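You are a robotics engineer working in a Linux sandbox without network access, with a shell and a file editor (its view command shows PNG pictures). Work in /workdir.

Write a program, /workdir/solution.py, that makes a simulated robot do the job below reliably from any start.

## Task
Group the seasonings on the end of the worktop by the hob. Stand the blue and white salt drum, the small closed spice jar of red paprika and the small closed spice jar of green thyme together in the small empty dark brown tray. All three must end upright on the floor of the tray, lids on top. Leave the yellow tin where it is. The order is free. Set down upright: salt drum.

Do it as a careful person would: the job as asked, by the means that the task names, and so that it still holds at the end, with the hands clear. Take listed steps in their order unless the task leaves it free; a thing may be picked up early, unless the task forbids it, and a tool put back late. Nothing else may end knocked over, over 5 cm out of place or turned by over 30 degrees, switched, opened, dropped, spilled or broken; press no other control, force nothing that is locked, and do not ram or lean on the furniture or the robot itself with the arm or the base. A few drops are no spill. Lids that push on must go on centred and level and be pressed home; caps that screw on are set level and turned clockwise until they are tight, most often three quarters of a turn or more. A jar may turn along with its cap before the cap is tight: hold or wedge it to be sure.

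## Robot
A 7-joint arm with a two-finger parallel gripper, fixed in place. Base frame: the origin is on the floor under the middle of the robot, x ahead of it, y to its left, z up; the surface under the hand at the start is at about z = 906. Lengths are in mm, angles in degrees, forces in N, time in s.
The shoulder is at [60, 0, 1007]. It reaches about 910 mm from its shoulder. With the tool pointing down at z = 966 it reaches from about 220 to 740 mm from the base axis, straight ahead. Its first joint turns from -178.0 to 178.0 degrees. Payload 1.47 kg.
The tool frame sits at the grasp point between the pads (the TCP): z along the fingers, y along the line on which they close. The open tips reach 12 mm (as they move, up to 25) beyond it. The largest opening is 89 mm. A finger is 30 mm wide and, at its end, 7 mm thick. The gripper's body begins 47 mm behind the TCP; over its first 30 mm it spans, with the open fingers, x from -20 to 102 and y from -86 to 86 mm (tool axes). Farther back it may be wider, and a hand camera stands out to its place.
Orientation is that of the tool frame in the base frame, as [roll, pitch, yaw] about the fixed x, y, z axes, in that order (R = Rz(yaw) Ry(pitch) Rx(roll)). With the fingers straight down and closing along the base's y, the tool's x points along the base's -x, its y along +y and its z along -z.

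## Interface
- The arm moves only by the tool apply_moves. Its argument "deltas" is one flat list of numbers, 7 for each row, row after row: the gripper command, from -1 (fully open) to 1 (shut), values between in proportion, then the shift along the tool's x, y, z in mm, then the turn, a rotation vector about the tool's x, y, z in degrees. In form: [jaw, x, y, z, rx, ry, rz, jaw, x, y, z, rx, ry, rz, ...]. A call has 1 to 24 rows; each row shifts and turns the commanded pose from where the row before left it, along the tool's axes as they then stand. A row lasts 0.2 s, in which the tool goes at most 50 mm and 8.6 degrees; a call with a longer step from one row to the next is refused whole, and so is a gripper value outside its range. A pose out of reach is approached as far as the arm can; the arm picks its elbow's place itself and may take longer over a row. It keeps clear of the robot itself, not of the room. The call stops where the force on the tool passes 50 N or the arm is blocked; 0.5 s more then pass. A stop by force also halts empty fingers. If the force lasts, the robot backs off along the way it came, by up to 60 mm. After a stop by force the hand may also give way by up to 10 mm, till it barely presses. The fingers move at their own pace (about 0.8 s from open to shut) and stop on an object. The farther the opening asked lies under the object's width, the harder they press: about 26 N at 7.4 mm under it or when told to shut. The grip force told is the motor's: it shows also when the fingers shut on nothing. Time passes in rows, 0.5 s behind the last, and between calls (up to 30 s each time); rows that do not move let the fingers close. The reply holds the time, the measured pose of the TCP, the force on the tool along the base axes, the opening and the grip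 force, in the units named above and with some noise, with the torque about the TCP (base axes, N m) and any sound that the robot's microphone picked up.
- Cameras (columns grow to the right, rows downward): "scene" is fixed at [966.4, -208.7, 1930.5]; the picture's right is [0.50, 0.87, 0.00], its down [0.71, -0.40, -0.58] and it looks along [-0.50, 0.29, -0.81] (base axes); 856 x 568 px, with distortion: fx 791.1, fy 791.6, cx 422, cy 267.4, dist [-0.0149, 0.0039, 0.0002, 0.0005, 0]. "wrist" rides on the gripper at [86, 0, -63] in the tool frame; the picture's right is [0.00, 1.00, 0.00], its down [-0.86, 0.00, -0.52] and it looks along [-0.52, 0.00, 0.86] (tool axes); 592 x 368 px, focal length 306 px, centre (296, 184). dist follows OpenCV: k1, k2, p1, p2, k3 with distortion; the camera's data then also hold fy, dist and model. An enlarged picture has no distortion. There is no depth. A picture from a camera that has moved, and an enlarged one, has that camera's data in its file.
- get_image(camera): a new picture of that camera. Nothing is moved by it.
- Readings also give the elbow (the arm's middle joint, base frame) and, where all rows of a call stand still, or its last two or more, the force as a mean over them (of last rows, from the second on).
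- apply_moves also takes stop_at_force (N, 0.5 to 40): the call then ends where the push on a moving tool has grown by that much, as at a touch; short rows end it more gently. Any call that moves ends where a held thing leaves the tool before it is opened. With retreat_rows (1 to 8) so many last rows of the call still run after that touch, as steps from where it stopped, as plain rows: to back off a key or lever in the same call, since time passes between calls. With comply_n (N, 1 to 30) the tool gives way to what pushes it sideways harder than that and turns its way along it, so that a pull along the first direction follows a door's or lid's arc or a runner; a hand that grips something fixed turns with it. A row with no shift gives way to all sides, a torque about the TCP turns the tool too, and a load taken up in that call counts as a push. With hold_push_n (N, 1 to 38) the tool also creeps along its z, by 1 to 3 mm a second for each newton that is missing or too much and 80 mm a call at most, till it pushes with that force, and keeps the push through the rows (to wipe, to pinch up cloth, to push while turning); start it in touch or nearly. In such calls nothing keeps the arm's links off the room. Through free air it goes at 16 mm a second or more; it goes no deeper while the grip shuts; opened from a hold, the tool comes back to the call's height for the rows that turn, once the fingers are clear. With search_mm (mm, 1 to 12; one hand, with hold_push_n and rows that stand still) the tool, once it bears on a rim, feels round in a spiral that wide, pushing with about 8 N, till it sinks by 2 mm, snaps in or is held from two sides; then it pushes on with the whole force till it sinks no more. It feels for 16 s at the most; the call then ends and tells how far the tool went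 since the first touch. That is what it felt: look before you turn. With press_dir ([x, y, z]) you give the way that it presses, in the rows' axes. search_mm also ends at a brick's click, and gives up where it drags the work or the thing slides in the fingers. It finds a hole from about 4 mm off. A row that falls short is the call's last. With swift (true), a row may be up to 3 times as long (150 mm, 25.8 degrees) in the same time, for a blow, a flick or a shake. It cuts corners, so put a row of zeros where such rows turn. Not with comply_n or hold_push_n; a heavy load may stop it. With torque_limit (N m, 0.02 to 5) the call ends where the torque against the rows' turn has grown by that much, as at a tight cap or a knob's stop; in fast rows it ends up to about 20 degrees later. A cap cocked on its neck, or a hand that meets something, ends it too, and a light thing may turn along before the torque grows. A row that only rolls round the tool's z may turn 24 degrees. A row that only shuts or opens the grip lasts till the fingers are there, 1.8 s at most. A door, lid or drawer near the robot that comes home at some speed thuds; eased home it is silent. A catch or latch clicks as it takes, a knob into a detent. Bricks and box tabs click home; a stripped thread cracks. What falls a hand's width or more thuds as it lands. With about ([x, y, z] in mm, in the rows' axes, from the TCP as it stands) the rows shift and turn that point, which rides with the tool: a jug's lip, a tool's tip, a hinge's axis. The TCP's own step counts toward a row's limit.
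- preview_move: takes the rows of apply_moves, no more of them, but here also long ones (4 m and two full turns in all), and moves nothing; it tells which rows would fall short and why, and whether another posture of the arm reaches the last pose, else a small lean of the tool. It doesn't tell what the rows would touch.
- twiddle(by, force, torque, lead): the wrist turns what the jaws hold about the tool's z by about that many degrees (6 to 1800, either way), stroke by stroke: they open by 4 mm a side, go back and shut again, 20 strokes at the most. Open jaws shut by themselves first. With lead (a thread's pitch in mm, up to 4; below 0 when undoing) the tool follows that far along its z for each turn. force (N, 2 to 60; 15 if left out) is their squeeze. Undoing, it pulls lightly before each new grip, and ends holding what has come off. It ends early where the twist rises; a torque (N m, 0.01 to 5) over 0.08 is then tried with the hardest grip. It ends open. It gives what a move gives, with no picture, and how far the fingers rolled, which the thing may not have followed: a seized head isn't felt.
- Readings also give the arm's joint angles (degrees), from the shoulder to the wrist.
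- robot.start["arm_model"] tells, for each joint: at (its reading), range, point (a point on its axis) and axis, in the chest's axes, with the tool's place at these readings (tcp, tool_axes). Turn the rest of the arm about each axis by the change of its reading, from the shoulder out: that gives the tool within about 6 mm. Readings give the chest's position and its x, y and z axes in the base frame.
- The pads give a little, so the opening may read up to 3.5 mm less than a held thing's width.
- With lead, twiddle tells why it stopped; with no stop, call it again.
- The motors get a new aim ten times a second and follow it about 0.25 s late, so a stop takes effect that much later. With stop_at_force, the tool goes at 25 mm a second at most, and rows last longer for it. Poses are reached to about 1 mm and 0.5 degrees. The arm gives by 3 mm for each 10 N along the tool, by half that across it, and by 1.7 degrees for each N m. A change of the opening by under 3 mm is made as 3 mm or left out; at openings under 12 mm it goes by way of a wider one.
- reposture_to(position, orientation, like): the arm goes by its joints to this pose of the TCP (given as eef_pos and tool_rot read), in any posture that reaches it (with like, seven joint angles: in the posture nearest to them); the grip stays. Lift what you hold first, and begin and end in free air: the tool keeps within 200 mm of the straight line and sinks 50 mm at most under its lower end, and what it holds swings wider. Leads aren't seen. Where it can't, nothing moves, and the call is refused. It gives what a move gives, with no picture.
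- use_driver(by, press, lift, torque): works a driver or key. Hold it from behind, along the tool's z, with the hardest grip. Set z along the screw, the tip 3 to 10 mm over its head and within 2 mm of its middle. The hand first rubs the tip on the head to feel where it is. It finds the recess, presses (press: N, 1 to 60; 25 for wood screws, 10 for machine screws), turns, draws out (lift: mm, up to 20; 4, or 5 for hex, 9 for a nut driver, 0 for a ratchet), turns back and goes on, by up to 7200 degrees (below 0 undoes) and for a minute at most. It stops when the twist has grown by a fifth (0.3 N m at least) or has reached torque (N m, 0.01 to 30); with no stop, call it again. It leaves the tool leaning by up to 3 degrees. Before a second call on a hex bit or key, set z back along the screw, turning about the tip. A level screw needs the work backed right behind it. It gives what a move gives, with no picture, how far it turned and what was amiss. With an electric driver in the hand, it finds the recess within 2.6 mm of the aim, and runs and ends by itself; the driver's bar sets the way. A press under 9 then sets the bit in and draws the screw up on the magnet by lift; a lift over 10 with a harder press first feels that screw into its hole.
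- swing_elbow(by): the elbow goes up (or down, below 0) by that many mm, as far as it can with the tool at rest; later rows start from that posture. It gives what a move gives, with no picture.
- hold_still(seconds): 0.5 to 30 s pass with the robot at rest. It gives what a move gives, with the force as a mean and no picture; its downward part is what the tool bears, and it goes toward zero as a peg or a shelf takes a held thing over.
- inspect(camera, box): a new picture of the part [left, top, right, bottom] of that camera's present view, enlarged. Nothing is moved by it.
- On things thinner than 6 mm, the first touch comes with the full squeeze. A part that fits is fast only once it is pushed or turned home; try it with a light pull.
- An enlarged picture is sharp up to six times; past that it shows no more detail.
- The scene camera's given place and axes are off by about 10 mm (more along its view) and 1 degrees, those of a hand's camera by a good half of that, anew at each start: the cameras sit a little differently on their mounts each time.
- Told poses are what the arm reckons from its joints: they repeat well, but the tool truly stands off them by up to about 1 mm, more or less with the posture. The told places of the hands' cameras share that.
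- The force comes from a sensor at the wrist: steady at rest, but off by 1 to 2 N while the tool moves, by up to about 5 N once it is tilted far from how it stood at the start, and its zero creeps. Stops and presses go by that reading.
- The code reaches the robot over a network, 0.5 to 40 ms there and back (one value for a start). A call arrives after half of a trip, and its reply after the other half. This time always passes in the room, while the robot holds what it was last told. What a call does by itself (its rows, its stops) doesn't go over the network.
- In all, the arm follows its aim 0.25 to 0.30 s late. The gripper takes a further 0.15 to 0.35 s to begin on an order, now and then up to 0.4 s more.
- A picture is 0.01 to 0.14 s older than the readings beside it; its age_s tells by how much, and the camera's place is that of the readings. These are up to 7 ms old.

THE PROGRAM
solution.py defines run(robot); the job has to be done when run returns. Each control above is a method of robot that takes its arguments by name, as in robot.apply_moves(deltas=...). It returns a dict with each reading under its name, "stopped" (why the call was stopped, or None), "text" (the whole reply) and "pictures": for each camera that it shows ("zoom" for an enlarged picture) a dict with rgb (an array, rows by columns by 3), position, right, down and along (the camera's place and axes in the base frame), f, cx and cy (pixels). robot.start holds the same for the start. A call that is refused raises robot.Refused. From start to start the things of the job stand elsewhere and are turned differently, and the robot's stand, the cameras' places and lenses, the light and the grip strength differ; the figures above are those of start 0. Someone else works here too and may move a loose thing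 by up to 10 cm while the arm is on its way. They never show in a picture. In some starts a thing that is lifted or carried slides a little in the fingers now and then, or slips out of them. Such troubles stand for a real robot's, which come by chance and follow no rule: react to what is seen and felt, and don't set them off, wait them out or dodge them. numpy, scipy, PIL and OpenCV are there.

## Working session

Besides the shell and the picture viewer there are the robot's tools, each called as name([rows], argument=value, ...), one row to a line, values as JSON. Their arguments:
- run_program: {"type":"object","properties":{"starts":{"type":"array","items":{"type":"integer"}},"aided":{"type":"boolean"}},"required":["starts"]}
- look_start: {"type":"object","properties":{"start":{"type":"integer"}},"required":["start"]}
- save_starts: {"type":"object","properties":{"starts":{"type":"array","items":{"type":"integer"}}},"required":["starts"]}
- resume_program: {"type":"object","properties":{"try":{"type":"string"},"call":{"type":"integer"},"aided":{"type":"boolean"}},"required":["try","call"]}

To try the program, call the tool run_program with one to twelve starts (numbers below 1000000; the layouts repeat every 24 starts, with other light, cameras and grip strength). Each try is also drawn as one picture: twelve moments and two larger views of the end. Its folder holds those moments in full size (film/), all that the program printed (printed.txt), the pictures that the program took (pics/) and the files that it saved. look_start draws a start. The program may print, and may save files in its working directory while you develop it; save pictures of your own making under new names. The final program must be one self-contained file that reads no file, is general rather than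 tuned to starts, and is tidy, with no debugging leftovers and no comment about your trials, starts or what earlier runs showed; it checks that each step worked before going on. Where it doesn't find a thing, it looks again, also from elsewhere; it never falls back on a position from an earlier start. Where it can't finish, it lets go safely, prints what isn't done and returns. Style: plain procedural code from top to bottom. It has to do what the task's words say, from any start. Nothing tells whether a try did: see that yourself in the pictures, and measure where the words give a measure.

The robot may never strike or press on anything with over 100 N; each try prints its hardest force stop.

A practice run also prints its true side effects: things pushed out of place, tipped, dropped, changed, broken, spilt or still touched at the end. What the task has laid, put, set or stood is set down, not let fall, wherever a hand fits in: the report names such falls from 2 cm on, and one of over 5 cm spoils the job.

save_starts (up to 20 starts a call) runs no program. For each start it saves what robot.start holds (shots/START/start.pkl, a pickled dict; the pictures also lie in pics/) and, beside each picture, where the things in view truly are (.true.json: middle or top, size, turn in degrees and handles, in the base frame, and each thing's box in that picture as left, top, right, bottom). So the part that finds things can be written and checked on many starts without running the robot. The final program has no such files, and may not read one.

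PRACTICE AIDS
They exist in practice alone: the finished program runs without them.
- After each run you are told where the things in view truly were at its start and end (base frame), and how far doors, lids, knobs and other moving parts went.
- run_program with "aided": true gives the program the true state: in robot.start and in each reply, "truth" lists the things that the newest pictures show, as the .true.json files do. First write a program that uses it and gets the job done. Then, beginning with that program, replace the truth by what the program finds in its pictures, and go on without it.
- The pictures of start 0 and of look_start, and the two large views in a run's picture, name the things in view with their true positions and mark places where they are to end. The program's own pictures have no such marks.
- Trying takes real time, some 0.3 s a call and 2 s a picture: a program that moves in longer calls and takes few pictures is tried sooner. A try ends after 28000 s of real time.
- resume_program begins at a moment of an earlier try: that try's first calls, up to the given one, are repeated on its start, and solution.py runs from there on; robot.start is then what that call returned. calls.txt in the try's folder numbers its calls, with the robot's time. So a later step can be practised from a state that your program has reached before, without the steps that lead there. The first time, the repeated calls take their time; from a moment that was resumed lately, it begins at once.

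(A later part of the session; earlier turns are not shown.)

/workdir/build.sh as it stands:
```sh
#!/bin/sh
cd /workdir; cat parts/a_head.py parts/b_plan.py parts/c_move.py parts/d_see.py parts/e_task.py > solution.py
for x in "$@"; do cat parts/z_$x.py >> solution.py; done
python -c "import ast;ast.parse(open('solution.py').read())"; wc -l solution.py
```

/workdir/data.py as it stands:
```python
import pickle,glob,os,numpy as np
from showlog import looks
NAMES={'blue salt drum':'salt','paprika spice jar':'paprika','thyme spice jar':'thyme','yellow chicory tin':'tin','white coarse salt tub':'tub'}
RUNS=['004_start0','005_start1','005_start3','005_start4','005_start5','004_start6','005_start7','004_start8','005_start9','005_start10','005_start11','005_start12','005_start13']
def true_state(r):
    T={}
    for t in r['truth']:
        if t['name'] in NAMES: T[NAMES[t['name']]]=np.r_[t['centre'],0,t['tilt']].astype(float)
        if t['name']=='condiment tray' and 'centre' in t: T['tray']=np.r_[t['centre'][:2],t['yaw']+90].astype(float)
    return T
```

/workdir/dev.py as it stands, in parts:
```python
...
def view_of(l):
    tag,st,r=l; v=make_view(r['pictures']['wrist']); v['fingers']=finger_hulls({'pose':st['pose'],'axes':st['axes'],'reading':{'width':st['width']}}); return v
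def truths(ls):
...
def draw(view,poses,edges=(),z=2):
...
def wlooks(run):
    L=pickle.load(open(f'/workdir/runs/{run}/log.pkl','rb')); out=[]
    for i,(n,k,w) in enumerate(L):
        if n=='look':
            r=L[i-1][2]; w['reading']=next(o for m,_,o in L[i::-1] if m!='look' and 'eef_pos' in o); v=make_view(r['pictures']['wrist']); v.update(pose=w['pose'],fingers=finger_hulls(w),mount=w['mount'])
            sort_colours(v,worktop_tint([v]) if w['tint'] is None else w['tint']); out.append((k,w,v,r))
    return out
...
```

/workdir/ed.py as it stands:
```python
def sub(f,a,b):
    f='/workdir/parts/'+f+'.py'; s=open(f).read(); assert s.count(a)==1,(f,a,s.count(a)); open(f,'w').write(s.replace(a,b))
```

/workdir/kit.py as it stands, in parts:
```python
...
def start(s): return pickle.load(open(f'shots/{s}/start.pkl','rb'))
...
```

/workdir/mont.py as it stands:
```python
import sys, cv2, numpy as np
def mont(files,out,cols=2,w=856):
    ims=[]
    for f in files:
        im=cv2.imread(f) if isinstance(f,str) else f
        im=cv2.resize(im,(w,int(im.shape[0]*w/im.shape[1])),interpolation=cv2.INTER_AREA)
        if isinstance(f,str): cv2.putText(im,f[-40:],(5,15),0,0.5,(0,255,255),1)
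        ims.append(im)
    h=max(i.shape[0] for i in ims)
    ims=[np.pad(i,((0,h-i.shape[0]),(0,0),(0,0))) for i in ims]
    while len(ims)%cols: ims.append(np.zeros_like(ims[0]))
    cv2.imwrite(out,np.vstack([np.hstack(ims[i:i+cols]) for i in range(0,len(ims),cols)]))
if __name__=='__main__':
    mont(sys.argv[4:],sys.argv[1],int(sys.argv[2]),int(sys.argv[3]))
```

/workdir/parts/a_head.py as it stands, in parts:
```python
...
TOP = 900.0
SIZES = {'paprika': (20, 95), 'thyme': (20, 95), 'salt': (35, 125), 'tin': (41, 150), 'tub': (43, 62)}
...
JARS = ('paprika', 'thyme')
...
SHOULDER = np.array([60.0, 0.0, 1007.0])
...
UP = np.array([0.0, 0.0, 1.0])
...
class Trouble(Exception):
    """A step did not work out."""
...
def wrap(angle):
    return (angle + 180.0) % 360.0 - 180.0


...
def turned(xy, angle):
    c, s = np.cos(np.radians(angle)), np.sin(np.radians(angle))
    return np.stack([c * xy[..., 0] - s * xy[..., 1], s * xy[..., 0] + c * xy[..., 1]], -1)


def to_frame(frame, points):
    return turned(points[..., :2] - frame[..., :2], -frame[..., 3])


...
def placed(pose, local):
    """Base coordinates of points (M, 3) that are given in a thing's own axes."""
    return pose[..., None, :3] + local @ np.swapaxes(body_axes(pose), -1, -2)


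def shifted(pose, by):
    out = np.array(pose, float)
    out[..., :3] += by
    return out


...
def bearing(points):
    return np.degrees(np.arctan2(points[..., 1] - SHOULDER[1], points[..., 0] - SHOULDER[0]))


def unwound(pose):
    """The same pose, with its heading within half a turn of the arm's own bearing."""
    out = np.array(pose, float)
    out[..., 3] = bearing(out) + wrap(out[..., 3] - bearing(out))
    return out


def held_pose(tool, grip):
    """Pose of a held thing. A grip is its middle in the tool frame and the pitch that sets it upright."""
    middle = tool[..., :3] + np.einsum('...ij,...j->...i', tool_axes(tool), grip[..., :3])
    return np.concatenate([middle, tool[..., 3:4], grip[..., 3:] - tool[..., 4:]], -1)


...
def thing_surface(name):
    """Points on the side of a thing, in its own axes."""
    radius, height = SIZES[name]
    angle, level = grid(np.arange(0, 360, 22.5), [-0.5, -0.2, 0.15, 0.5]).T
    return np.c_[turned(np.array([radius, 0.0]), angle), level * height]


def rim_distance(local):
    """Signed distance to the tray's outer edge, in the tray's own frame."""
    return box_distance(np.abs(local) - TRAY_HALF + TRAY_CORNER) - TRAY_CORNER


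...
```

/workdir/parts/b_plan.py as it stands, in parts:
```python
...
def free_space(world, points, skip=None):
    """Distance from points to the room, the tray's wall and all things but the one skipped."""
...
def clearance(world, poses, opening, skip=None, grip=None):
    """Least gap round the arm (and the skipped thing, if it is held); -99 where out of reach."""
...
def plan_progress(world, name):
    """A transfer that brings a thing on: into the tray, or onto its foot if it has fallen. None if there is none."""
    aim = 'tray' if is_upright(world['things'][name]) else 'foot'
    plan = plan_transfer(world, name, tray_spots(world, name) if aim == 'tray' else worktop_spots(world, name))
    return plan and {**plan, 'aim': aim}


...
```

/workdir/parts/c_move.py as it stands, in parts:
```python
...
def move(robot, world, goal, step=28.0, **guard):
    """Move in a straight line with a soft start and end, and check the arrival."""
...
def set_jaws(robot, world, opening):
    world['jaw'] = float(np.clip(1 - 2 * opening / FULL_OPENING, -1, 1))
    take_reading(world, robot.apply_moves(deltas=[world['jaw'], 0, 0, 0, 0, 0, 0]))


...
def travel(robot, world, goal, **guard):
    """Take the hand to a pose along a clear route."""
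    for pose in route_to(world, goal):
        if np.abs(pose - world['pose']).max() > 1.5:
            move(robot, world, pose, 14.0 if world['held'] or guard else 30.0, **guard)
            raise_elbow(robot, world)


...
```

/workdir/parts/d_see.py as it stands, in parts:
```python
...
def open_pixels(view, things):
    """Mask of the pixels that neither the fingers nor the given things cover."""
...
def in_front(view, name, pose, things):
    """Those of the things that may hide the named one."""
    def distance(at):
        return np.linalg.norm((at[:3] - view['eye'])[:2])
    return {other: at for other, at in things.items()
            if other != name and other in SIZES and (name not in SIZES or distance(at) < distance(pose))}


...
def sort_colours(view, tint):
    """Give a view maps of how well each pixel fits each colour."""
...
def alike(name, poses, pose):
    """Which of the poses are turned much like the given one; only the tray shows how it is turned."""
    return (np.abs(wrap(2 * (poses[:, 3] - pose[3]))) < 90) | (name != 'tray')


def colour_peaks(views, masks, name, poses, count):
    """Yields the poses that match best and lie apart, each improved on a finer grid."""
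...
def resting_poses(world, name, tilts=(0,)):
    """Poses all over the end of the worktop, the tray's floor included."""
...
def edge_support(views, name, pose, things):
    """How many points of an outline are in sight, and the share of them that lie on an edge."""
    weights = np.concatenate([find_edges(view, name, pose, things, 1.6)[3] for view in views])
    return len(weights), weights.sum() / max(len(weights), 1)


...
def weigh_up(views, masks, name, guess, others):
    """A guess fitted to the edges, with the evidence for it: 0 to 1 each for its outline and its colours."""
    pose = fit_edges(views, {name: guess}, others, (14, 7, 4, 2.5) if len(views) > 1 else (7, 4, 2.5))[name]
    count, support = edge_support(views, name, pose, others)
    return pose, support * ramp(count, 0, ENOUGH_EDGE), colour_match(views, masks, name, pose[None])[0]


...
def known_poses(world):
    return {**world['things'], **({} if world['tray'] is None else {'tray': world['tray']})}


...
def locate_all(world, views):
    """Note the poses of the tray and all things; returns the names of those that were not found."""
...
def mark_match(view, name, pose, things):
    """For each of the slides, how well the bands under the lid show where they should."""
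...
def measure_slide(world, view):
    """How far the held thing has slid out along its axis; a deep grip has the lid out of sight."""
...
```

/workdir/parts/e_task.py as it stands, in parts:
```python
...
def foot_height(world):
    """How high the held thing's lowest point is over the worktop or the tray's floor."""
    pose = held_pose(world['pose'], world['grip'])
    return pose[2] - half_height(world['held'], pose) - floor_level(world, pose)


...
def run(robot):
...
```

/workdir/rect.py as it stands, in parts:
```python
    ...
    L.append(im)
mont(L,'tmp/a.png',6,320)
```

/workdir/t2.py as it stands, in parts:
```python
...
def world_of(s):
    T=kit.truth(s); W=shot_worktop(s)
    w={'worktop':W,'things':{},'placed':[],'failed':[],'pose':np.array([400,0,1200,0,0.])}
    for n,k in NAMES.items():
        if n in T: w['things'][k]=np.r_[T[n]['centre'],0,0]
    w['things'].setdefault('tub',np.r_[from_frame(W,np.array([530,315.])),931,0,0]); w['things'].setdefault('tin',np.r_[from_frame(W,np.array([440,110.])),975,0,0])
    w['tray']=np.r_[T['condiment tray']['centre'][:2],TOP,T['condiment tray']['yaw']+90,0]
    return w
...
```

```bash
cd /workdir && cat > t37.py <<'E'
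from dev import *
ims=[]
for a in sys.argv[1:]:
    run,*idx=a.split(':'); L=wlooks(run)
    for i in map(int,idx):
        k,w,v,r=L[i]; P=known_poses(w)
        if w['held']: P[w['held']]=held_pose(w['pose'],w['grip'])
        im=draw(v,P,z=1); cv2.putText(im,f'{run[4:]} {i} {k}',(5,22),0,.7,(0,255,255),2); ims.append(im)
mont(ims,'tmp/a.png',3,592)
E
python t37.py 011_start124:25:33 011_start136:23:24 011_start123:42:43
```

```text
(no output)
```

View /workdir/tmp/a.png

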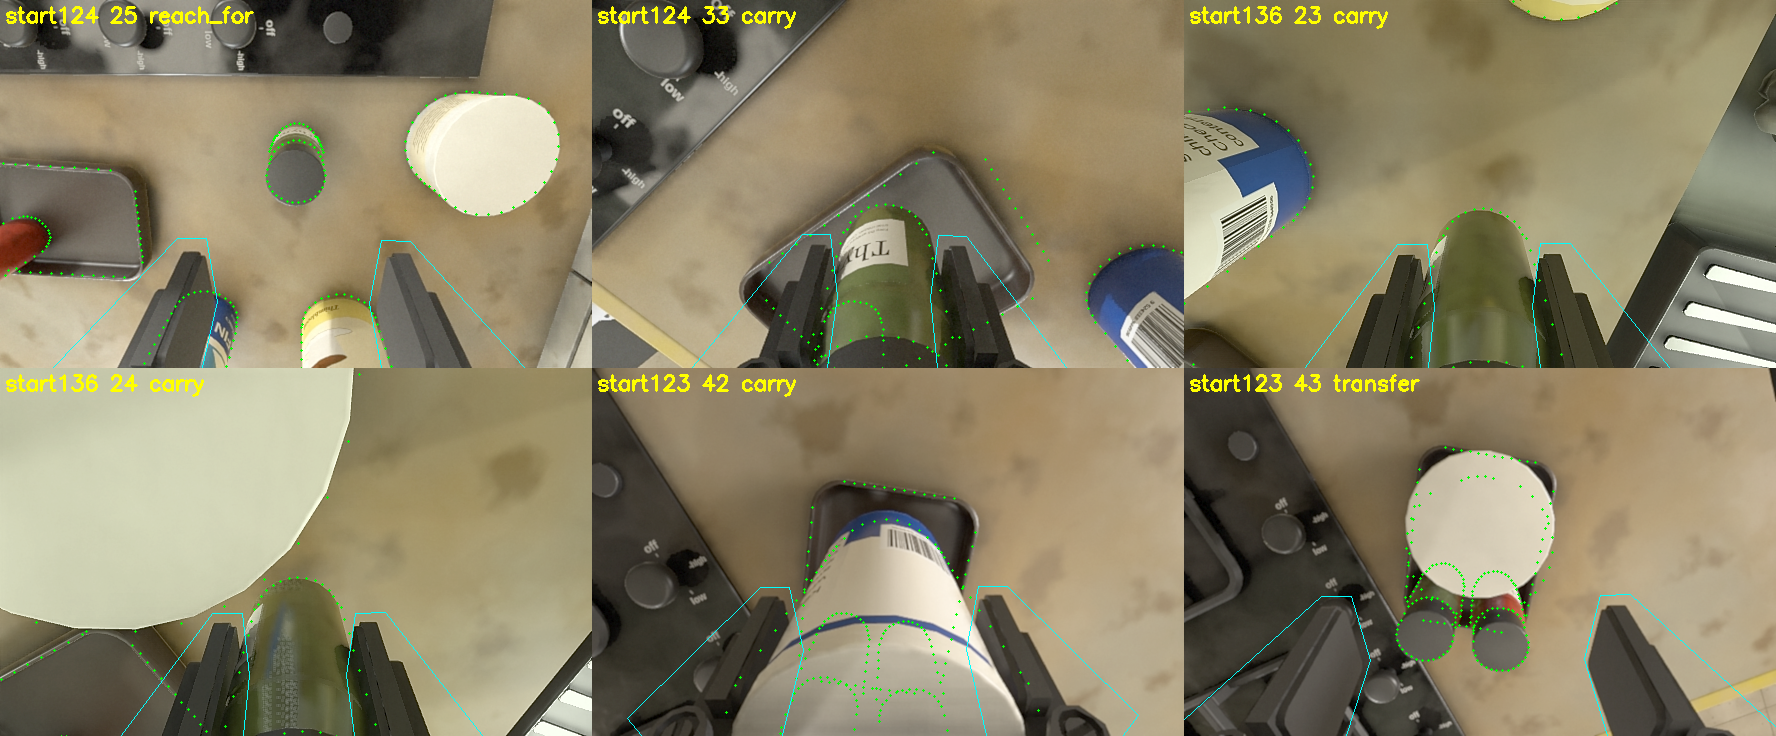

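```bash
cd /workdir && ls runs/*/log.pkl | wc -l; ls runs/01*/log.pkl | tr '\n' ' '; cat > t38.py <<'E'
from dev import *
import glob
for p in sorted(glob.glob('runs/0[01][089]*/log.pkl')+glob.glob('runs/011*/log.pkl')):
    run=p.split('/')[1]
    try: L=wlooks(run)
    except Exception as e: continue
    out=[]
    for i,(k,w,v,r) in enumerate(L):
        if w['held'] and r.get('truth'):
            t=next((t for t in r['truth'] if NAMES.get(t['name'])==w['held']),None)
            if t and t['tilt']>1.5:
                e=(np.array(t['centre'])-held_pose(w['pose'],w['grip'])[:3])
                out.append(f"{i}:{w['held'][:3]} p{w['grip'][3]:.0f} t{t['tilt']:.0f} e{turned(e,-w['pose'][3]).round().astype(int).tolist()}z{e[2]:.0f}")
    if out: print(run,' | '.join(out))
E
python t38.py
```

```text
43
runs/010_start103/log.pkl runs/010_start105/log.pkl runs/010_start106/log.pkl runs/010_start107/log.pkl runs/010_start108/log.pkl runs/010_start109/log.pkl runs/010_start110/log.pkl runs/010_start111/log.pkl runs/010_start112/log.pkl runs/011_start120/log.pkl runs/011_start121/log.pkl runs/011_start122/log.pkl runs/011_start123/log.pkl runs/011_start124/log.pkl runs/011_start125/log.pkl runs/011_start127/log.pkl runs/011_start128/log.pkl runs/011_start129/log.pkl runs/011_start134/log.pkl runs/011_start136/log.pkl 008_start62 33:sal p22 t4 e[2, 0]z-1 | 34:sal p22 t4 e[3, 0]z-0
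010_start105 8:pap p0 t2 e[2, 1]z-41
010_start106 21:thy p12 t6 e[23, 1]z-41 | 22:thy p12 t6 e[23, 2]z-4
010_start111 44:sal p-12 t3 e[-1, 0]z-2 | 45:sal p-12 t3 e[-1, 0]z3 | 46:sal p-12 t3 e[-1, 1]z2 | 47:sal p-12 t3 e[-1, 0]z2 | 48:sal p-12 t3 e[-1, 1]z2 | 49:sal p-12 t3 e[-1, 0]z3
011_start123 40:sal p17 t4 e[1, 0]z-2 | 41:sal p17 t4 e[1, 0]z-2 | 42:sal p17 t6 e[-1, 0]z-2
011_start129 37:sal p12 t3 e[2, 0]z-1 | 38:sal p12 t3 e[2, -1]z-2 | 39:sal p12 t3 e[2, 0]z-2 | 40:sal p12 t3 e[3, 0]z-2 | 41:sal p12 t3 e[3, 0]z-1 | 42:sal p12 t3 e[2, 0]z-2 | 43:sal p12 t3 e[2, 0]z-2
```

```bash
cd /workdir && cat > t36.py <<'E'
from dev import *
import glob,copy
for run,i,name in (('011_start124',25,'tray'),('011_start124',33,'tray')):
    L=wlooks(run); T={}
    for k,w,v,r in L[:i+1]:
        if r.get('truth'): T.update(true_state(r))
    known=known_poses(w)[name]; others={o:p for o,p in w['things'].items() if o!=name}
    masks=[open_pixels(v,in_front(v,name,known,others))]
    a=weigh_up([v],masks,name,known,others)
    poses = resting_poses(w, name); poses = poses[(np.linalg.norm((poses - known)[:, :2], axis=1) < 115)& alike(name, poses, known)]
    b=weigh_up([v],masks,name,next(colour_peaks([v],masks,name,poses,1)),others)
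    print(run,i,(known[:2]-T[name][:2]).round(1),edge_support([v],name,known,others),[((x[0][:2]-T[name][:2]).round(1),round(x[1],2),round(x[2],2)) for x in (a,b)])
E
python t36.py 2>&1 | sed 's/np.float..//g'; sed -n 17,30p runs/011_start126/out.txt | sed 's/  */ /g' | cut -c1-170
```

```text
011_start124 25 [ 2.  -1.1] (32, (0.78125)) [(array([ 1.5, -0.9]), (0.75), (0.74)), (array([11.9, -4.8]), (0.94), (0.76))]
011_start124 33 [11.9 -4.8] (18, (0.3014908)) [(array([ 5.4, -3.7]), (0.44), (0.77)), (array([ 1. , -0.9]), (0.98), (0.72))]
survey 163.5 look 30 missing [] tin[1.1,-0.9] tub[1.6,-1.7] sal[1.0,-1.5] pap[1.6,-0.7] thy[1.5,-1.0] tra[2.0,-1.6,0.1] mount [-3.3 3.5 4.9 0.1 -0.2 0.4]
PLAN 163.5 salt tray 29 [-26. 0. 34. 37.] [ 331. -739. 1005. -50. 37.] [ 455. -381. 1009. -80. 37.] 3.9
 review 31 sal[1.1,-0.8] 0.1
 review 32 sal[1.4,-0.5] 0.0
 SLIDE 34 43.65176520251782 66.7 sal[-1.4,2.2,0.7]
Letting go and looking again: the salt has slipped in the fingers.
 touch 0.5 [-1.9, -1.5, 0.1] 66.7
survey 237.1 look 39 missing [] tin[1.2,-1.0] tub[1.6,-1.7] sal[0.8,-1.8] pap[1.5,-0.6] thy[1.5,-1.0] tra[2.5,-1.6,0.1] mount [-3.3 3.5 4.9 0.1 -0.2 0.4]
PLAN 237.1 salt tray 30 [-23. 0. 30. 37.] [ 334. -743. 1000. -50. 37.] [ 456. -381. 1004. -80. 37.] 2.0
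 review 40 sal[0.9,-1.0] 0.1
 review 41 sal[1.0,-0.7] 0.0
 review 51 sal[1.0,-1.2,4.6] pap[1.5,-0.6] thy[1.5,-1.0] tra[2.5,-1.6,0.1] 0.0
 touch 5.0 [-1.3, -0.6, -1.5] 68.4
 review 52 sal[1.7,-0.7] 0.0
```

```bash
cd /workdir && cat > ed5.py <<'E'
from ed import sub
sub('d_see','''            if rival[1] > max(edges + 0.05, 0.62) and rival[2] > 0.45 and sum(rival[1:]) > edges + colours + 0.12:
''','''            margin = 0.12 if np.linalg.norm((rival[0] - known)[:2]) > 25 else 0.3
            if rival[1] > max(edges + 0.05, 0.62) and rival[2] > 0.45 and sum(rival[1:]) > edges + colours + margin:
''')
sub('e_task','''        if not locate_all(world, views[-6:]):
            break
''','''        missing = locate_all(world, views[-6:])
        if not missing and (count > 4 or all(map(is_upright, world['things'].values()))):
            break
''')
sub('e_task','''with more views while one of them is missing."""''','''with more views while one is missing or seems to lie."""''')
E
python ed5.py; ls runs/*/log.pkl | sed 's/runs.//; s/.log.pkl//' | tr '\n' ' '; cat t24.py | head -30; cat parts/z_slide.py; ls runs | tr '\n' ' '
```

```text
003_start2 004_start0 004_start6 004_start8 005_start1 005_start10 005_start11 005_start12 005_start13 005_start3 005_start4 005_start5 005_start7 005_start9 007_start0 007_start3 008_start49 008_start52 008_start53 008_start54 008_start60 008_start62 009_start54 010_start103 010_start105 010_start106 010_start107 010_start108 010_start109 010_start110 010_start111 010_start112 011_start120 011_start121 011_start122 011_start123 011_start124 011_start125 011_start127 011_start128 011_start129 011_start134 011_start136 from dev import *
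H=pickle.load(open('tmp/held2.pkl','rb'))+pickle.load(open('tmp/held.pkl','rb'))
D=float(sys.argv[1]); A=float(sys.argv[2]); SAT=float(sys.argv[3])
def rim_fit(world,view,slides):
    name=world['held']; pose=held_pose(world['pose'],world['grip'])
    radius=CAP_RADIUS if name in JARS else SIZES[name][0]; height=SIZES[name][1]
    shifts=grid(slides,np.arange(-3,3.1,1),np.arange(-2,2.1,1))
    out=np.c_[turned(np.array([1.0,0]),np.arange(A,361-A,7.5)),np.zeros(len(np.arange(A,361-A,7.5)))]
    centres=np.c_[shifts[:,1:],height/2-shifts[:,0]][:,None]
    image=np.dstack([cv2.GaussianBlur(view['rgb'],(0,0),0.8),open_pixels(view,{})])
    inner,outer=(sample(image,project(view,placed(pose,centres+out*(radius+d)))) for d in (-D,D))
    seen=inner[...,3]*outer[...,3]
    change=(inner-outer)[...,:3]/((inner+outer)[...,:3].mean(-1,keepdims=True)/2+25)
    strength=ramp(np.hypot(change.mean(-1),3*change.std(-1)),0.05,SAT)
    return ((strength*seen).sum(1)/(seen.sum(1)+3)).reshape(len(slides),-1).max(1),seen.sum(1).reshape(len(slides),-1).max(1)
slides=np.arange(16,50,2.0); row=[]
for run,i,n,w,v,e,T in H:
    if run=='009_start74' and i>40: continue
    sort_colours(v,w['tint']); m=measure_slide(w,v); del v['colours']
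    f,c=rim_fit(w,v,slides); b=f.argmax()
    if type(m) is float and (e[2]>15 or f[b]>0.3): print(run[4:],f'{i:2d}',n[:4],f"{w['grip'][3]:3.0f}",f'{e[2]:3.0f} :{slides[b]:3.0f} {f[b]:4.2f} n{c[b]:2.0f}')


def fill_tray(robot, world):
    import random
    for name in ('salt', 'thyme', 'paprika'):
        grips = [g for c, g in possible_grips(name, True)]
        for pitch in ((42, 32, 22, 12, 0, -22) if name == 'salt' else random.sample((42, 32, 22, 12, 0, -22), 2)):
            g = next((g for g in grips if g[3] == pitch), None)
            if g is None: continue
            poses, costs = grasp_options(world, name, g)
            for up in (20, 45):
                costs = costs + gap_cost(clearance(world, shifted(poses, up * UP), jaw_opening(name, 11), name))
            if np.isinf(costs.min()): continue
            plan = {'name': name, 'grip': g, 'grasp': poses[(costs + 3 * np.random.rand(len(costs))).argmin()]}
            try:
                if not reach_for(robot, world, plan): continue
                set_jaws(robot, world, 2 * SIZES[name][0] + 5)
                base = world['pose'].copy()
                middle = world['axes'].T @ (world['things'][name][:3] - world['pose'][:3])
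                for up in (0, 10, 19, 30, 42):
                    if up: move(robot, world, shifted(base, up * UP), 12.0, stop_at_force=6)
                    world.update(held=name, grip=np.r_[middle[0], 0, middle[2], g[3]], up=up)
                    look(robot, world)
                    world.update(held=None, grip=None)
                set_jaws(robot, world, jaw_opening(name, 11))
                move(robot, world, backed_off(world['pose'], 50), 12.0, stop_at_force=10)
            except Trouble as t:
                print('T', t); world.update(held=None, grip=None); let_go(robot, world)
    raise KeyboardInterrupt
003_start2 004_start0 004_start6 004_start8 005_start1 005_start10 005_start11 005_start12 005_start13 005_start3 005_start4 005_start5 005_start7 005_start9 007_start0 007_start3 008_start49 008_start50 008_start52 008_start53 008_start54 008_start55 008_start60 008_start62 009_start54 009_start72 009_start74 009_start77 009_start80 009_start83 010_start102 010_start103 010_start104 010_start105 010_start106 010_start107 010_start108 010_start109 010_start110 010_start111 010_start112 010_start113 011_start120 011_start121 011_start122 011_start123 011_start124 011_start125 011_start126 011_start127 011_start128 011_start129 011_start134 011_start136 
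```

```bash
cd /workdir && cat > t28.py <<'E'
from dev import *
import glob
out=[]
for p in sorted(glob.glob('runs/00[789]*/log.pkl')+glob.glob('runs/01*/log.pkl')):
    run=p.split('/')[1]
    try: L=wlooks(run)
    except Exception as e: print(run,repr(e)); continue
    for i,(k,w,v,r) in enumerate(L):
        if w['held'] and r.get('truth'):
            T=true_state(r); n=w['held']
            if n not in T: continue
            p=held_pose(w['pose'],w['grip']); e=p[:3]-T[n][:3]
            v={q:v[q] for q in v if q!='colours'}; v['rgb']=v['rgb'].astype('u1')
            w['reading']={q:x for q,x in w['reading'].items() if q!='pictures'}
            out.append((run,i,n,w,v,e,T[n]))
pickle.dump(out,open('/tmp/held.pkl','wb')); print(len(out))
E
python t28.py; cat > t39.py <<'E'
from dev import *
H=pickle.load(open('/tmp/held.pkl','rb'))
ims=[]
for run,i,n,w,v,e,T in H:
    v['rgb']=v['rgb'].astype('f4')
    sort_colours(v,w['tint']); m=measure_slide(w,v)
    pose=held_pose(w['pose'],w['grip']); mm=mark_match(v,n,pose,in_front(v,n,pose,w['things']))
    if abs(m-e[2])>5 and -8<e[2] or e[2]>12:
        print(run,f'{i:2d}',n[:4],w['grip'].round(),w['reading']['width'],f'true {e[2]:3.0f} : {m:3.0f}  best {mm.max():.2f} at0 {mm[6:20].max():.2f}','BAD'*int(abs(m-e[2])>5))
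    del v['colours']
E
python t39.py
```

```text
522
008_start53 24 salt [-0.  0. 22.  0.] 69.2 true  43 :  45  best 0.61 at0 0.00 
008_start62 15 thym [-3.  0.  7. 22.] 35.5 true  42 :  30  best 0.78 at0 0.05 BAD
008_start62 16 thym [-14.  -0.  35.  22.] 35.5 true  13 :   0  best 0.77 at0 0.77 BAD
009_start54  9 salt [-27.   0.  31.  42.] 74.8 true  11 :   0  best 0.00 at0 0.00 BAD
009_start54 10 salt [-27.   0.  31.  42.] 74.8 true  19 :   0  best 0.00 at0 0.00 BAD
009_start54 11 salt [-27.   0.  31.  42.] 74.8 true  31 :   0  best 0.00 at0 0.00 BAD
009_start54 12 salt [-27.   0.  31.  42.] 74.8 true  43 :  42  best 0.00 at0 0.00 
009_start54 18 thym [-9.  0. 14. 32.] 44.8 true  20 :  18  best 0.75 at0 0.07 
009_start54 19 thym [-9.  0. 14. 32.] 44.8 true  30 :  24  best 0.65 at0 0.07 BAD
009_start54 20 thym [-9.  0. 14. 32.] 44.8 true  42 :  36  best 0.65 at0 0.05 BAD
009_start54 26 thym [  6.   0.  17. -22.] 44.8 true  19 :  19  best 0.87 at0 0.05 
009_start54 27 thym [  6.   0.  17. -22.] 44.8 true  31 :  30  best 0.91 at0 0.04 
009_start54 28 thym [  6.   0.  17. -22.] 44.8 true  42 :  42  best 0.91 at0 0.06 
009_start54 34 papr [-6.  0. 16. 22.] 44.8 true  20 :  20  best 0.87 at0 0.05 
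009_start54 35 papr [-6.  0. 16. 22.] 44.8 true  30 :  26  best 0.80 at0 0.05 
009_start54 36 papr [-6.  0. 16. 22.] 44.8 true  43 :  40  best 0.80 at0 0.05 
009_start54 42 papr [ 0.  0. 18.  0.] 44.8 true  19 :  18  best 0.92 at0 0.05 
009_start54 43 papr [ 0.  0. 18.  0.] 44.8 true  31 :  30  best 0.91 at0 0.05 
009_start54 44 papr [ 0.  0. 18.  0.] 44.8 true  42 :  40  best 0.90 at0 0.02 
010_start105  8 papr [-1.  0. 17.  0.] 35.5 true  41 :  40  best 0.90 at0 0.04 
010_start106 21 thym [-2.  0.  8. 12.] 36.0 true  41 :   0  best 0.19 at0 0.19 BAD
010_start106 22 thym [-10.   0.  44.  12.] 36.0 true   4 :  22  best 0.07 at0 0.05 BAD
010_start109 19 thym [-1.  0.  8. 12.] 38.4 true  33 :  34  best 0.89 at0 0.05 
010_start111 17 thym [-2.  0.  7. 12.] 36.1 true  39 :  38  best 0.77 at0 0.05 
011_start123  8 papr [-0.  0. 18.  0.] 35.8 true  31 :  31  best 0.91 at0 0.06 
011_start124 19 thym [-2.  0.  8. 12.] 39.4 true  32 :  31  best 0.89 at0 0.05 
011_start127 37 salt [-7.  0. 31. 12.] 67.2 true   0 :  -5  best 0.47 at0 0.27 BAD
011_start128  8 papr [ 0.  0. 18.  0.] 37.6 true  25 :  23  best 0.89 at0 0.05 
011_start136 24 thym [-1.  0.  7. 12.] 39.6 true   0 :  47  best 0.36 at0 0.36 BAD
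```

```bash
cd /workdir && cat > ed6.py <<'E'
from ed import sub
sub('d_see','''    if match.max() < 0.45 and world['grip'][3] >= 0:''','''    if match.max() < 0.45 and name not in JARS and world['grip'][3] >= 0:''')
sub('e_task','''        slide = max(slide, foot_height(world) - 5)
''','''        slide = max(slide, SIZES[world['held']][1] / 2 - np.linalg.norm(world['grip'][:3]) - 3)
''')
E
python ed6.py; cat > t40.py <<'E'
from t2 import *
rng=np.random.default_rng(int(sys.argv[1])); res={}
for s in (0,1,2,3,4,5,6,7,8,9,10,11,12,13,15,16,17):
  for n in ('paprika','salt'):
    w=world_of(s)
    if n not in w['things']: continue
    for _ in range(200):
        p=np.r_[w['tray'][:2]+rng.uniform(-190,190,2),TOP+SIZES[n][0],rng.uniform(0,360),90]
        u,v=to_frame(w['worktop'],p)
        if min(u,v,350-v)>50 and free_space(w,placed(p,thing_surface(n))*[1,1,0]+915*UP,n).min()>3 and rim_distance(to_frame(w['tray'],p))>0: break
    w['things'][n]=p; t0=time.time(); pl=plan_progress(w,n)
    print(s,n,'r',round(np.linalg.norm(p[:2]-SHOULDER[:2])),'lid',round(wrap(p[3]-bearing(p))),pl and (round(pl['cost']),pl['grip'].round().tolist(),pl['grasp'][4]),round(time.time()-t0,1))
E
python t40.py 0 2>&1 | sed 's/np.float64//g'
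```

```text
0 paprika r 637 lid -23 None 4.2
0 salt r 566 lid -139 (63, [-43.0, 0.0, 27.0, 67.0], (-23.0)) 4.8
1 paprika r 565 lid 94 None 4.1
1 salt r 453 lid 38 (54, [-33.0, 0.0, 19.0, 72.0], (-18.0)) 3.4
2 paprika r 450 lid -155 None 4.3
2 salt r 500 lid -106 (28, [27.0, 0.0, 43.0, -32.0], (58.0)) 4.9
3 paprika r 455 lid -70 (43, [10.0, 0.0, 31.0, -32.0], (58.0)) 5.5
3 salt r 690 lid 103 None 3.7
4 paprika r 595 lid 87 None 4.7
4 salt r 559 lid 77 None 3.8
5 paprika r 556 lid 19 None 4.2
5 salt r 518 lid -5 None 3.3
6 paprika r 415 lid 62 (36, [2.0, 0.0, 19.0, -32.0], (58.0)) 4.9
6 salt r 511 lid -116 (23, [30.0, 0.0, 23.0, -52.0], (38.0)) 5.0
7 paprika r 587 lid -80 None 4.9
7 salt r 569 lid -80 (58, [-38.0, 0.0, 34.0, 57.0], (-33.0)) 5.0
8 paprika r 453 lid 48 None 4.6
8 salt r 536 lid 177 None 3.5
9 paprika r 461 lid -161 None 4.3
9 salt r 535 lid 115 (23, [-30.0, 0.0, 13.0, 67.0], (-23.0)) 2.8
10 paprika r 579 lid -139 (43, [-1.0, 0.0, 11.0, -42.0], (48.0)) 4.3
10 salt r 616 lid 36 None 3.2
11 paprika r 520 lid 144 (40, [-1.0, 0.0, 11.0, -42.0], (48.0)) 4.7
11 salt r 624 lid -75 None 3.5
12 paprika r 619 lid -110 None 5.0
12 salt r 551 lid 103 (22, [-30.0, 0.0, 13.0, 67.0], (-23.0)) 2.5
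13 paprika r 624 lid -18 None 4.5
13 salt r 524 lid 167 (32, [-30.0, 0.0, 13.0, 67.0], (-23.0)) 3.9
15 paprika r 572 lid 142 (40, [-1.0, 0.0, 11.0, -42.0], (48.0)) 4.7
15 salt r 582 lid 136 (23, [10.0, 0.0, 32.0, -32.0], (58.0)) 3.0
16 paprika r 460 lid -120 (32, [3.0, 0.0, 28.0, -22.0], (68.0)) 5.6
16 salt r 461 lid 83 (24, [-31.0, 0.0, 10.0, 72.0], (-18.0)) 3.0
17 paprika r 490 lid 73 (50, [-5.0, 0.0, 10.0, 72.0], (-18.0)) 4.8
17 salt r 486 lid 143 (23, [30.0, 0.0, 23.0, -52.0], (38.0)) 3.2
```

```bash
cd /workdir && cat > parts/z_tip.py <<'E'


_fill = fill_tray
TIP_ANY = False
def fill_tray(robot, world):
    if STATE.get('tipped'):
        return _fill(robot, world)
    STATE['tipped'] = True
    rng = np.random.default_rng(int(abs(robot.start['pictures']['wrist']['rgb'].astype(int).sum())))
    for name in rng.permutation(['salt', 'salt', 'paprika', 'thyme']):
        name = str(name); thing = world['things'][name]; r, h = SIZES[name]
        for a in rng.permutation(np.arange(0, 360, 20)):
            d = np.r_[turned(np.array([1.0, 0]), a), 0]
            lying = np.r_[thing[:2] + d[:2] * (h / 2 + r + 10), TOP + r, a, 90]
            u, v = to_frame(world['worktop'], lying)
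            if min(u, v, 350 - v) < 70 or free_space(world, placed(lying, thing_surface(name)) * [1, 1, 0] + 915 * UP, name).min() < 12 or rim_distance(to_frame(world['tray'], lying)) < 0: continue
            for heading in (a, a + 180):
                p0 = unwound(np.r_[thing[:2] - d[:2] * (r + 30), TOP + h + 5, heading, 0])
                p1 = shifted(p0, d * (15 + 2.3 * r))
                if clearance(world, np.linspace(p0, p1, 6), 10, name).min() > 12 and clearance(world, np.array([p0, shifted(p0, 60 * UP), shifted(p1, 60 * UP)]), 10).min() > 5: break
            else: continue
            if not TIP_ANY and not plan_progress({**world, 'things': {**world['things'], name: lying}}, name): continue
            print('TIPPING', name, a)
            set_jaws(robot, world, 10)
            travel(robot, world, shifted(p0, 60 * UP)); move(robot, world, p0); move(robot, world, p1, 5.0); move(robot, world, shifted(p1, 60 * UP))
            raise Trouble('tipped on purpose')
    return _fill(robot, world)
E
./build.sh dev tip
```

```text
1492 solution.py
```

run_program(starts=[144,145,149,152,154,155], aided=true)

```text
start 144: the program ran to its end; ended at 221 s after 111 calls; force stops 0; side effects: none; picture: runs/012_start144/film.png
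truly, at the start (base frame, mm): blue salt drum middle [612.0, 47.0, 962.0], turned 165.0 degrees; condiment tray top [476.0, 141.0, 904.0], turned -154.0 degrees; paprika spice jar middle [544.0, -37.0, 947.0], turned -45.0 degrees; thyme spice jar middle [631.0, 203.0, 947.0], turned -50.0 degrees; moka pot lid middle [279.0, 364.0, 1122.0], turned to -0.0 degrees (shut 0.0, open 100.0); front right ring knob middle [346.0, 226.0, 922.0], turned to 0.0 degrees (shut 0.0, open 160.0); moka pot top middle [295.0, 348.0, 1068.0], turned -45.0 degrees; front left ring knob middle [403.0, 283.0, 922.0], turned to 0.0 degrees (shut 0.0, open 160.0); condiment tray middle [476.0, 141.0, 912.0], turned -154.0 degrees; moka pot boiler middle [279.0, 364.0, 980.0], turned -45.0 degrees; back right ring knob middle [460.0, 340.0, 922.0], turned to 0.0 degrees (shut 0.0, open 160.0); back left ring knob middle [516.0, 396.0, 922.0], turned to 0.0 degrees (shut 0.0, open 160.0); candle drawer middle [574.0, 142.0, 779.0], slid to 0.0 (shut 0.0, open 384.0)
truly, at the end (base frame, mm): blue salt drum middle [486.0, 122.0, 966.0], turned 165.0 degrees; paprika spice jar middle [436.0, 170.0, 951.0], turned -45.0 degrees; thyme spice jar middle [477.0, 191.0, 951.0], turned -50.0 degrees; yellow chicory tin middle [766.0, 139.0, 975.0], turned -95.0 degrees; condiment tray middle [476.0, 141.0, 912.0], turned -154.0 degrees; front right ring knob middle [346.0, 226.0, 922.0], turned to 0.0 degrees (shut 0.0, open 160.0); front left ring knob middle [403.0, 283.0, 922.0], turned to 0.0 degrees (shut 0.0, open 160.0); back right ring knob middle [460.0, 340.0, 922.0], turned to 0.0 degrees (shut 0.0, open 160.0); moka pot lid middle [279.0, 364.0, 1122.0], turned to -0.0 degrees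 (shut 0.0, open 100.0)
truly, parts that move: moka pot lid turns from 0 (shut) to 100 (open) degrees: -0 at the start, -0 to -0 on the way, -0 at the end; front right ring knob turns from 0 (shut) to 160 (open) degrees: 0 at the start, 0 to 0 on the way, 0 at the end; front left ring knob turns from 0 (shut) to 160 (open) degrees: 0 at the start, 0 to 0 on the way, 0 at the end; back right ring knob turns from 0 (shut) to 160 (open) degrees: 0 at the start, 0 to 0 on the way, 0 at the end; back left ring knob turns from 0 (shut) to 160 (open) degrees: 0 at the start, 0 to 0 on the way, 0 at the end; candle drawer slides from 0 (shut) to 384 (open) mm: 0 at the start, 0 to 0 on the way, 0 at the end; hob spark button slides from 0 (shut) to 2 (open) mm: -0 at the start, -0 to -0 on the way, -0 at the end

start 145: the program ran to its end; ended at 263 s after 128 calls; force stops 0; side effects: none; picture: runs/012_start145/film.png
truly, at the start (base frame, mm): blue salt drum middle [327.0, 426.0, 962.0], turned -40.0 degrees; condiment tray top [126.0, 391.0, 904.0], turned 131.0 degrees; paprika spice jar middle [261.0, 309.0, 947.0], turned 90.0 degrees; thyme spice jar middle [207.0, 602.0, 947.0], turned -179.0 degrees; moka pot lid middle [-160.0, 405.0, 1122.0], turned to -0.0 degrees (shut 0.0, open 100.0); moka pot top middle [-137.0, 405.0, 1068.0], turned 0.0 degrees; moka pot boiler middle [-160.0, 405.0, 980.0], turned 0.0 degrees; front right ring knob middle [-15.0, 355.0, 922.0], turned to 0.0 degrees (shut 0.0, open 160.0); front left ring knob middle [-15.0, 435.0, 922.0], turned to 0.0 degrees (shut 0.0, open 160.0); back right ring knob middle [-15.0, 515.0, 922.0], turned to 0.0 degrees (shut 0.0, open 160.0); back left ring knob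 middle [-15.0, 595.0, 922.0], turned to 0.0 degrees (shut 0.0, open 160.0); condiment tray middle [126.0, 391.0, 912.0], turned 131.0 degrees; hob spark button middle [-15.0, 672.0, 907.0], slid to -0.0 (shut 0.0, open 2.0)
truly, at the end (base frame, mm): blue salt drum middle [148.0, 403.0, 966.0], turned -35.0 degrees; paprika spice jar middle [108.0, 345.0, 951.0], turned 91.0 degrees; thyme spice jar middle [83.0, 386.0, 951.0], turned -104.0 degrees; condiment tray middle [126.0, 391.0, 912.0], turned 131.0 degrees; yellow chicory tin middle [330.0, 590.0, 975.0], turned -50.0 degrees; front right ring knob middle [-15.0, 355.0, 922.0], turned to 0.0 degrees (shut 0.0, open 160.0); front left ring knob middle [-15.0, 435.0, 922.0], turned to 0.0 degrees (shut 0.0, open 160.0)
truly, parts that move: moka pot lid turns from 0 (shut) to 100 (open) degrees: -0 at the start, -0 to -0 on the way, -0 at the end; front right ring knob turns from 0 (shut) to 160 (open) degrees: 0 at the start, 0 to 0 on the way, 0 at the end; front left ring knob turns from 0 (shut) to 160 (open) degrees: 0 at the start, 0 to 0 on the way, 0 at the end; back right ring knob turns from 0 (shut) to 160 (open) degrees: 0 at the start, 0 to 0 on the way, 0 at the end; back left ring knob turns from 0 (shut) to 160 (open) degrees: 0 at the start, 0 to 0 on the way, 0 at the end; hob spark button slides from 0 (shut) to 2 (open) mm: -0 at the start, -0 to -0 on the way, -0 at the end

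start 149: the program ran to its end; ended at 285 s after 144 calls; force stops 0; side effects: none; picture: runs/012_start149/film.png
truly, at the start (base frame, mm): blue salt drum middle [581.0, 157.0, 962.0], turned -155.0 degrees; condiment tray top [455.0, 93.0, 904.0], turned 48.0 degrees; paprika spice jar middle [544.0, -7.0, 947.0], turned -135.0 degrees; thyme spice jar middle [603.0, 450.0, 947.0], turned 45.0 degrees; moka pot lid middle [244.0, 400.0, 1122.0], turned to -0.0 degrees (shut 0.0, open 100.0); moka pot top middle [260.0, 384.0, 1068.0], turned -45.0 degrees; moka pot boiler middle [244.0, 400.0, 980.0], turned -45.0 degrees; back right ring knob middle [424.0, 375.0, 922.0], turned to 0.0 degrees (shut 0.0, open 160.0); front left ring knob middle [368.0, 318.0, 922.0], turned to 0.0 degrees (shut 0.0, open 160.0); back left ring knob middle [481.0, 431.0, 922.0], turned to 0.0 degrees (shut 0.0, open 160.0); front right ring knob middle [311.0, 262.0, 922.0], turned to 0.0 degrees (shut 0.0, open 160.0); hob spark button middle [535.0, 486.0, 907.0], slid to -0.0 (shut 0.0, open 2.0); white coarse salt tub middle [675.0, 499.0, 931.0], turned 55.0 degrees; condiment tray middle [455.0, 93.0, 912.0], turned 48.0 degrees
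truly, at the end (base frame, mm): blue salt drum middle [437.0, 107.0, 966.0], turned -154.0 degrees; condiment tray top [455.0, 93.0, 904.0], turned 48.0 degrees; paprika spice jar middle [472.0, 46.0, 951.0], turned -135.0 degrees; thyme spice jar middle [503.0, 82.0, 951.0], turned 50.0 degrees; yellow chicory tin middle [728.0, 177.0, 975.0], turned -95.0 degrees; condiment tray middle [455.0, 93.0, 912.0], turned 48.0 degrees; knotted bread bag middle [951.0, 152.0, 900.0], turned -45.0 degrees; lid middle [1082.0, 64.0, 1059.0], turned -45.0 degrees
truly, parts that move: moka pot lid turns from 0 (shut) to 100 (open) degrees: -0 at the start, -0 to -0 on the way, -0 at the end; back right ring knob turns from 0 (shut) to 160 (open) degrees: 0 at the start, 0 to 0 on the way, 0 at the end; front left ring knob turns from 0 (shut) to 160 (open) degrees: 0 at the start, 0 to 0 on the way, 0 at the end; back left ring knob turns from 0 (shut) to 160 (open) degrees: 0 at the start, 0 to 0 on the way, 0 at the end; front right ring knob turns from 0 (shut) to 160 (open) degrees: 0 at the start, 0 to 0 on the way, 0 at the end; hob spark button slides from 0 (shut) to 2 (open) mm: -0 at the start, -0 to -0 on the way, -0 at the end; candle drawer slides from 0 (shut) to 384 (open) mm: 0 at the start, 0 to 0 on the way, 0 at the end

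start 152: the program ran to its end; ended at 344 s after 168 calls; force stops 0; side effects: none; picture: runs/012_start152/film.png
truly, at the start (base frame, mm): blue salt drum middle [645.0, 120.0, 962.0], turned 63.0 degrees; condiment tray top [423.0, 183.0, 904.0], turned -45.0 degrees; paprika spice jar middle [474.0, 86.0, 947.0], turned 135.0 degrees; thyme spice jar middle [522.0, 338.0, 947.0], turned -135.0 degrees; condiment tray middle [423.0, 183.0, 912.0], turned -45.0 degrees; front right ring knob middle [346.0, 297.0, 922.0], turned to 0.0 degrees (shut 0.0, open 160.0); yellow chicory tin middle [699.0, 232.0, 975.0], turned -95.0 degrees
truly, at the end (base frame, mm): blue salt drum middle [447.0, 195.0, 966.0], turned 77.0 degrees; paprika spice jar middle [408.0, 135.0, 951.0], turned 135.0 degrees; thyme spice jar middle [383.0, 176.0, 951.0], turned 7.0 degrees; moka pot top middle [295.0, 419.0, 1068.0], turned -45.0 degrees; condiment tray middle [423.0, 183.0, 912.0], turned -45.0 degrees; front right ring knob middle [346.0, 297.0, 922.0], turned to 0.0 degrees (shut 0.0, open 160.0); front left ring knob middle [403.0, 354.0, 922.0], turned to 0.0 degrees (shut 0.0, open 160.0); yellow chicory tin middle [699.0, 232.0, 975.0], turned -95.0 degrees; back right ring knob middle [460.0, 410.0, 922.0], turned to 0.0 degrees (shut 0.0, open 160.0); moka pot boiler middle [279.0, 435.0, 980.0], turned -45.0 degrees; back left ring knob middle [516.0, 467.0, 922.0], turned to 0.0 degrees (shut 0.0, open 160.0)
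truly, parts that move: front right ring knob turns from 0 (shut) to 160 (open) degrees: 0 at the start, 0 to 0 on the way, 0 at the end; moka pot lid turns from 0 (shut) to 100 (open) degrees: -0 at the start, -0 to -0 on the way, -0 at the end; front left ring knob turns from 0 (shut) to 160 (open) degrees: 0 at the start, 0 to 0 on the way, 0 at the end; back right ring knob turns from 0 (shut) to 160 (open) degrees: 0 at the start, 0 to 0 on the way, 0 at the end; back left ring knob turns from 0 (shut) to 160 (open) degrees: 0 at the start, 0 to 0 on the way, 0 at the end; candle drawer slides from 0 (shut) to 384 (open) mm: 0 at the start, 0 to 0 on the way, 0 at the end; hob spark button slides from 0 (shut) to 2 (open) mm: -0 at the start, -0 to -0 on the way, -0 at the end

start 154: the program ran to its end; ended at 583 s after 263 calls; force stops 0; side effects: none; picture: runs/012_start154/film.png
truly, at the start (base frame, mm): blue salt drum middle [652.0, 146.0, 962.0], turned -140.0 degrees; condiment tray top [446.0, 169.0, 904.0], turned 28.0 degrees; paprika spice jar middle [550.0, 83.0, 947.0], turned -135.0 degrees; thyme spice jar middle [557.0, 373.0, 947.0], turned -135.0 degrees; moka pot lid middle [244.0, 400.0, 1122.0], turned to -0.0 degrees (shut 0.0, open 100.0); moka pot top middle [260.0, 384.0, 1068.0], turned -45.0 degrees; front left ring knob middle [368.0, 318.0, 922.0], turned to 0.0 degrees (shut 0.0, open 160.0); front right ring knob middle [311.0, 262.0, 922.0], turned to 0.0 degrees (shut 0.0, open 160.0); condiment tray middle [446.0, 169.0, 912.0], turned 28.0 degrees; back right ring knob middle [424.0, 375.0, 922.0], turned to 0.0 degrees (shut 0.0, open 160.0); moka pot boiler middle [244.0, 400.0, 980.0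], turned -45.0 degrees; back left ring knob middle [481.0, 431.0, 922.0], turned to 0.0 degrees (shut 0.0, open 160.0); yellow chicory tin middle [734.0, 267.0, 975.0], turned -95.0 degrees; hob spark button middle [535.0, 486.0, 907.0], slid to -0.0 (shut 0.0, open 2.0)
truly, at the end (base frame, mm): blue salt drum middle [457.0, 149.0, 966.0], turned -140.0 degrees; paprika spice jar middle [405.0, 197.0, 951.0], turned -129.0 degrees; thyme spice jar middle [448.0, 219.0, 951.0], turned -133.0 degrees; yellow chicory tin middle [734.0, 267.0, 975.0], turned -95.0 degrees; condiment tray middle [446.0, 169.0, 912.0], turned 28.0 degrees; knotted bread bag middle [951.0, 152.0, 900.0], turned -45.0 degrees
truly, parts that move: moka pot lid turns from 0 (shut) to 100 (open) degrees: -0 at the start, -0 to -0 on the way, -0 at the end; front left ring knob turns from 0 (shut) to 160 (open) degrees: 0 at the start, 0 to 0 on the way, 0 at the end; front right ring knob turns from 0 (shut) to 160 (open) degrees: 0 at the start, 0 to 0 on the way, 0 at the end; back right ring knob turns from 0 (shut) to 160 (open) degrees: 0 at the start, 0 to 0 on the way, 0 at the end; back left ring knob turns from 0 (shut) to 160 (open) degrees: 0 at the start, 0 to 0 on the way, 0 at the end; hob spark button slides from 0 (shut) to 2 (open) mm: -0 at the start, -0 to -0 on the way, -0 at the end; candle drawer slides from 0 (shut) to 384 (open) mm: 0 at the start, 0 to 0 on the way, 0 at the end

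start 155: the program ran to its end; ended at 389 s after 171 calls; force stops 0; side effects: none; picture: runs/012_start155/film.png
truly, at the start (base frame, mm): blue salt drum middle [665.0, 146.0, 962.0], turned -25.0 degrees; condiment tray top [479.0, 242.0, 904.0], turned 134.0 degrees; paprika spice jar middle [498.0, 61.0, 947.0], turned 151.0 degrees; thyme spice jar middle [576.0, 201.0, 947.0], turned 50.0 degrees; condiment tray middle [479.0, 242.0, 912.0], turned 134.0 degrees; front right ring knob middle [346.0, 297.0, 922.0], turned to 0.0 degrees (shut 0.0, open 160.0); front left ring knob middle [403.0, 354.0, 922.0], turned to 0.0 degrees (shut 0.0, open 160.0); moka pot top middle [295.0, 419.0, 1068.0], turned -45.0 degrees; moka pot lid middle [279.0, 435.0, 1122.0], turned to -0.0 degrees (shut 0.0, open 100.0); back right ring knob middle [460.0, 410.0, 922.0], turned to 0.0 degrees (shut 0.0, open 160.0); moka pot boiler middle [279.0, 435.0, 980.0], turned -45.0 degrees; candle drawer middle [574.0, 213.0, 779.0], slid to 0.0 (shut 0.0, open 384.0); yellow chicory tin middle [766.0, 209.0, 975.0], turned -95.0 degrees
truly, at the end (base frame, mm): blue salt drum middle [497.0, 260.0, 966.0], turned -36.0 degrees; condiment tray top [479.0, 242.0, 904.0], turned 134.0 degrees; paprika spice jar middle [431.0, 228.0, 951.0], turned 152.0 degrees; thyme spice jar middle [465.0, 195.0, 951.0], turned 129.0 degrees; moka pot lid middle [279.0, 435.0, 1122.0], turned to -0.0 degrees (shut 0.0, open 100.0); moka pot top middle [295.0, 419.0, 1068.0], turned -45.0 degrees; condiment tray middle [479.0, 242.0, 912.0], turned 134.0 degrees; front right ring knob middle [346.0, 297.0, 922.0], turned to 0.0 degrees (shut 0.0, open 160.0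); front left ring knob middle [403.0, 354.0, 922.0], turned to 0.0 degrees (shut 0.0, open 160.0); back right ring knob middle [460.0, 410.0, 922.0], turned to 0.0 degrees (shut 0.0, open 160.0); moka pot boiler middle [279.0, 435.0, 980.0], turned -45.0 degrees; back left ring knob middle [516.0, 467.0, 922.0], turned to 0.0 degrees (shut 0.0, open 160.0); yellow chicory tin middle [766.0, 209.0, 975.0], turned -95.0 degrees
truly, parts that move: front right ring knob turns from 0 (shut) to 160 (open) degrees: 0 at the start, 0 to 0 on the way, 0 at the end; front left ring knob turns from 0 (shut) to 160 (open) degrees: 0 at the start, 0 to 0 on the way, 0 at the end; moka pot lid turns from 0 (shut) to 100 (open) degrees: -0 at the start, -0 to -0 on the way, -0 at the end; back right ring knob turns from 0 (shut) to 160 (open) degrees: 0 at the start, 0 to 0 on the way, 0 at the end; candle drawer slides from 0 (shut) to 384 (open) mm: 0 at the start, 0 to 0 on the way, 0 at the end; back left ring knob turns from 0 (shut) to 160 (open) degrees: 0 at the start, 0 to 0 on the way, 0 at the end; hob spark button slides from 0 (shut) to 2 (open) mm: -0 at the start, -0 to -0 on the way, -0 at the end
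```

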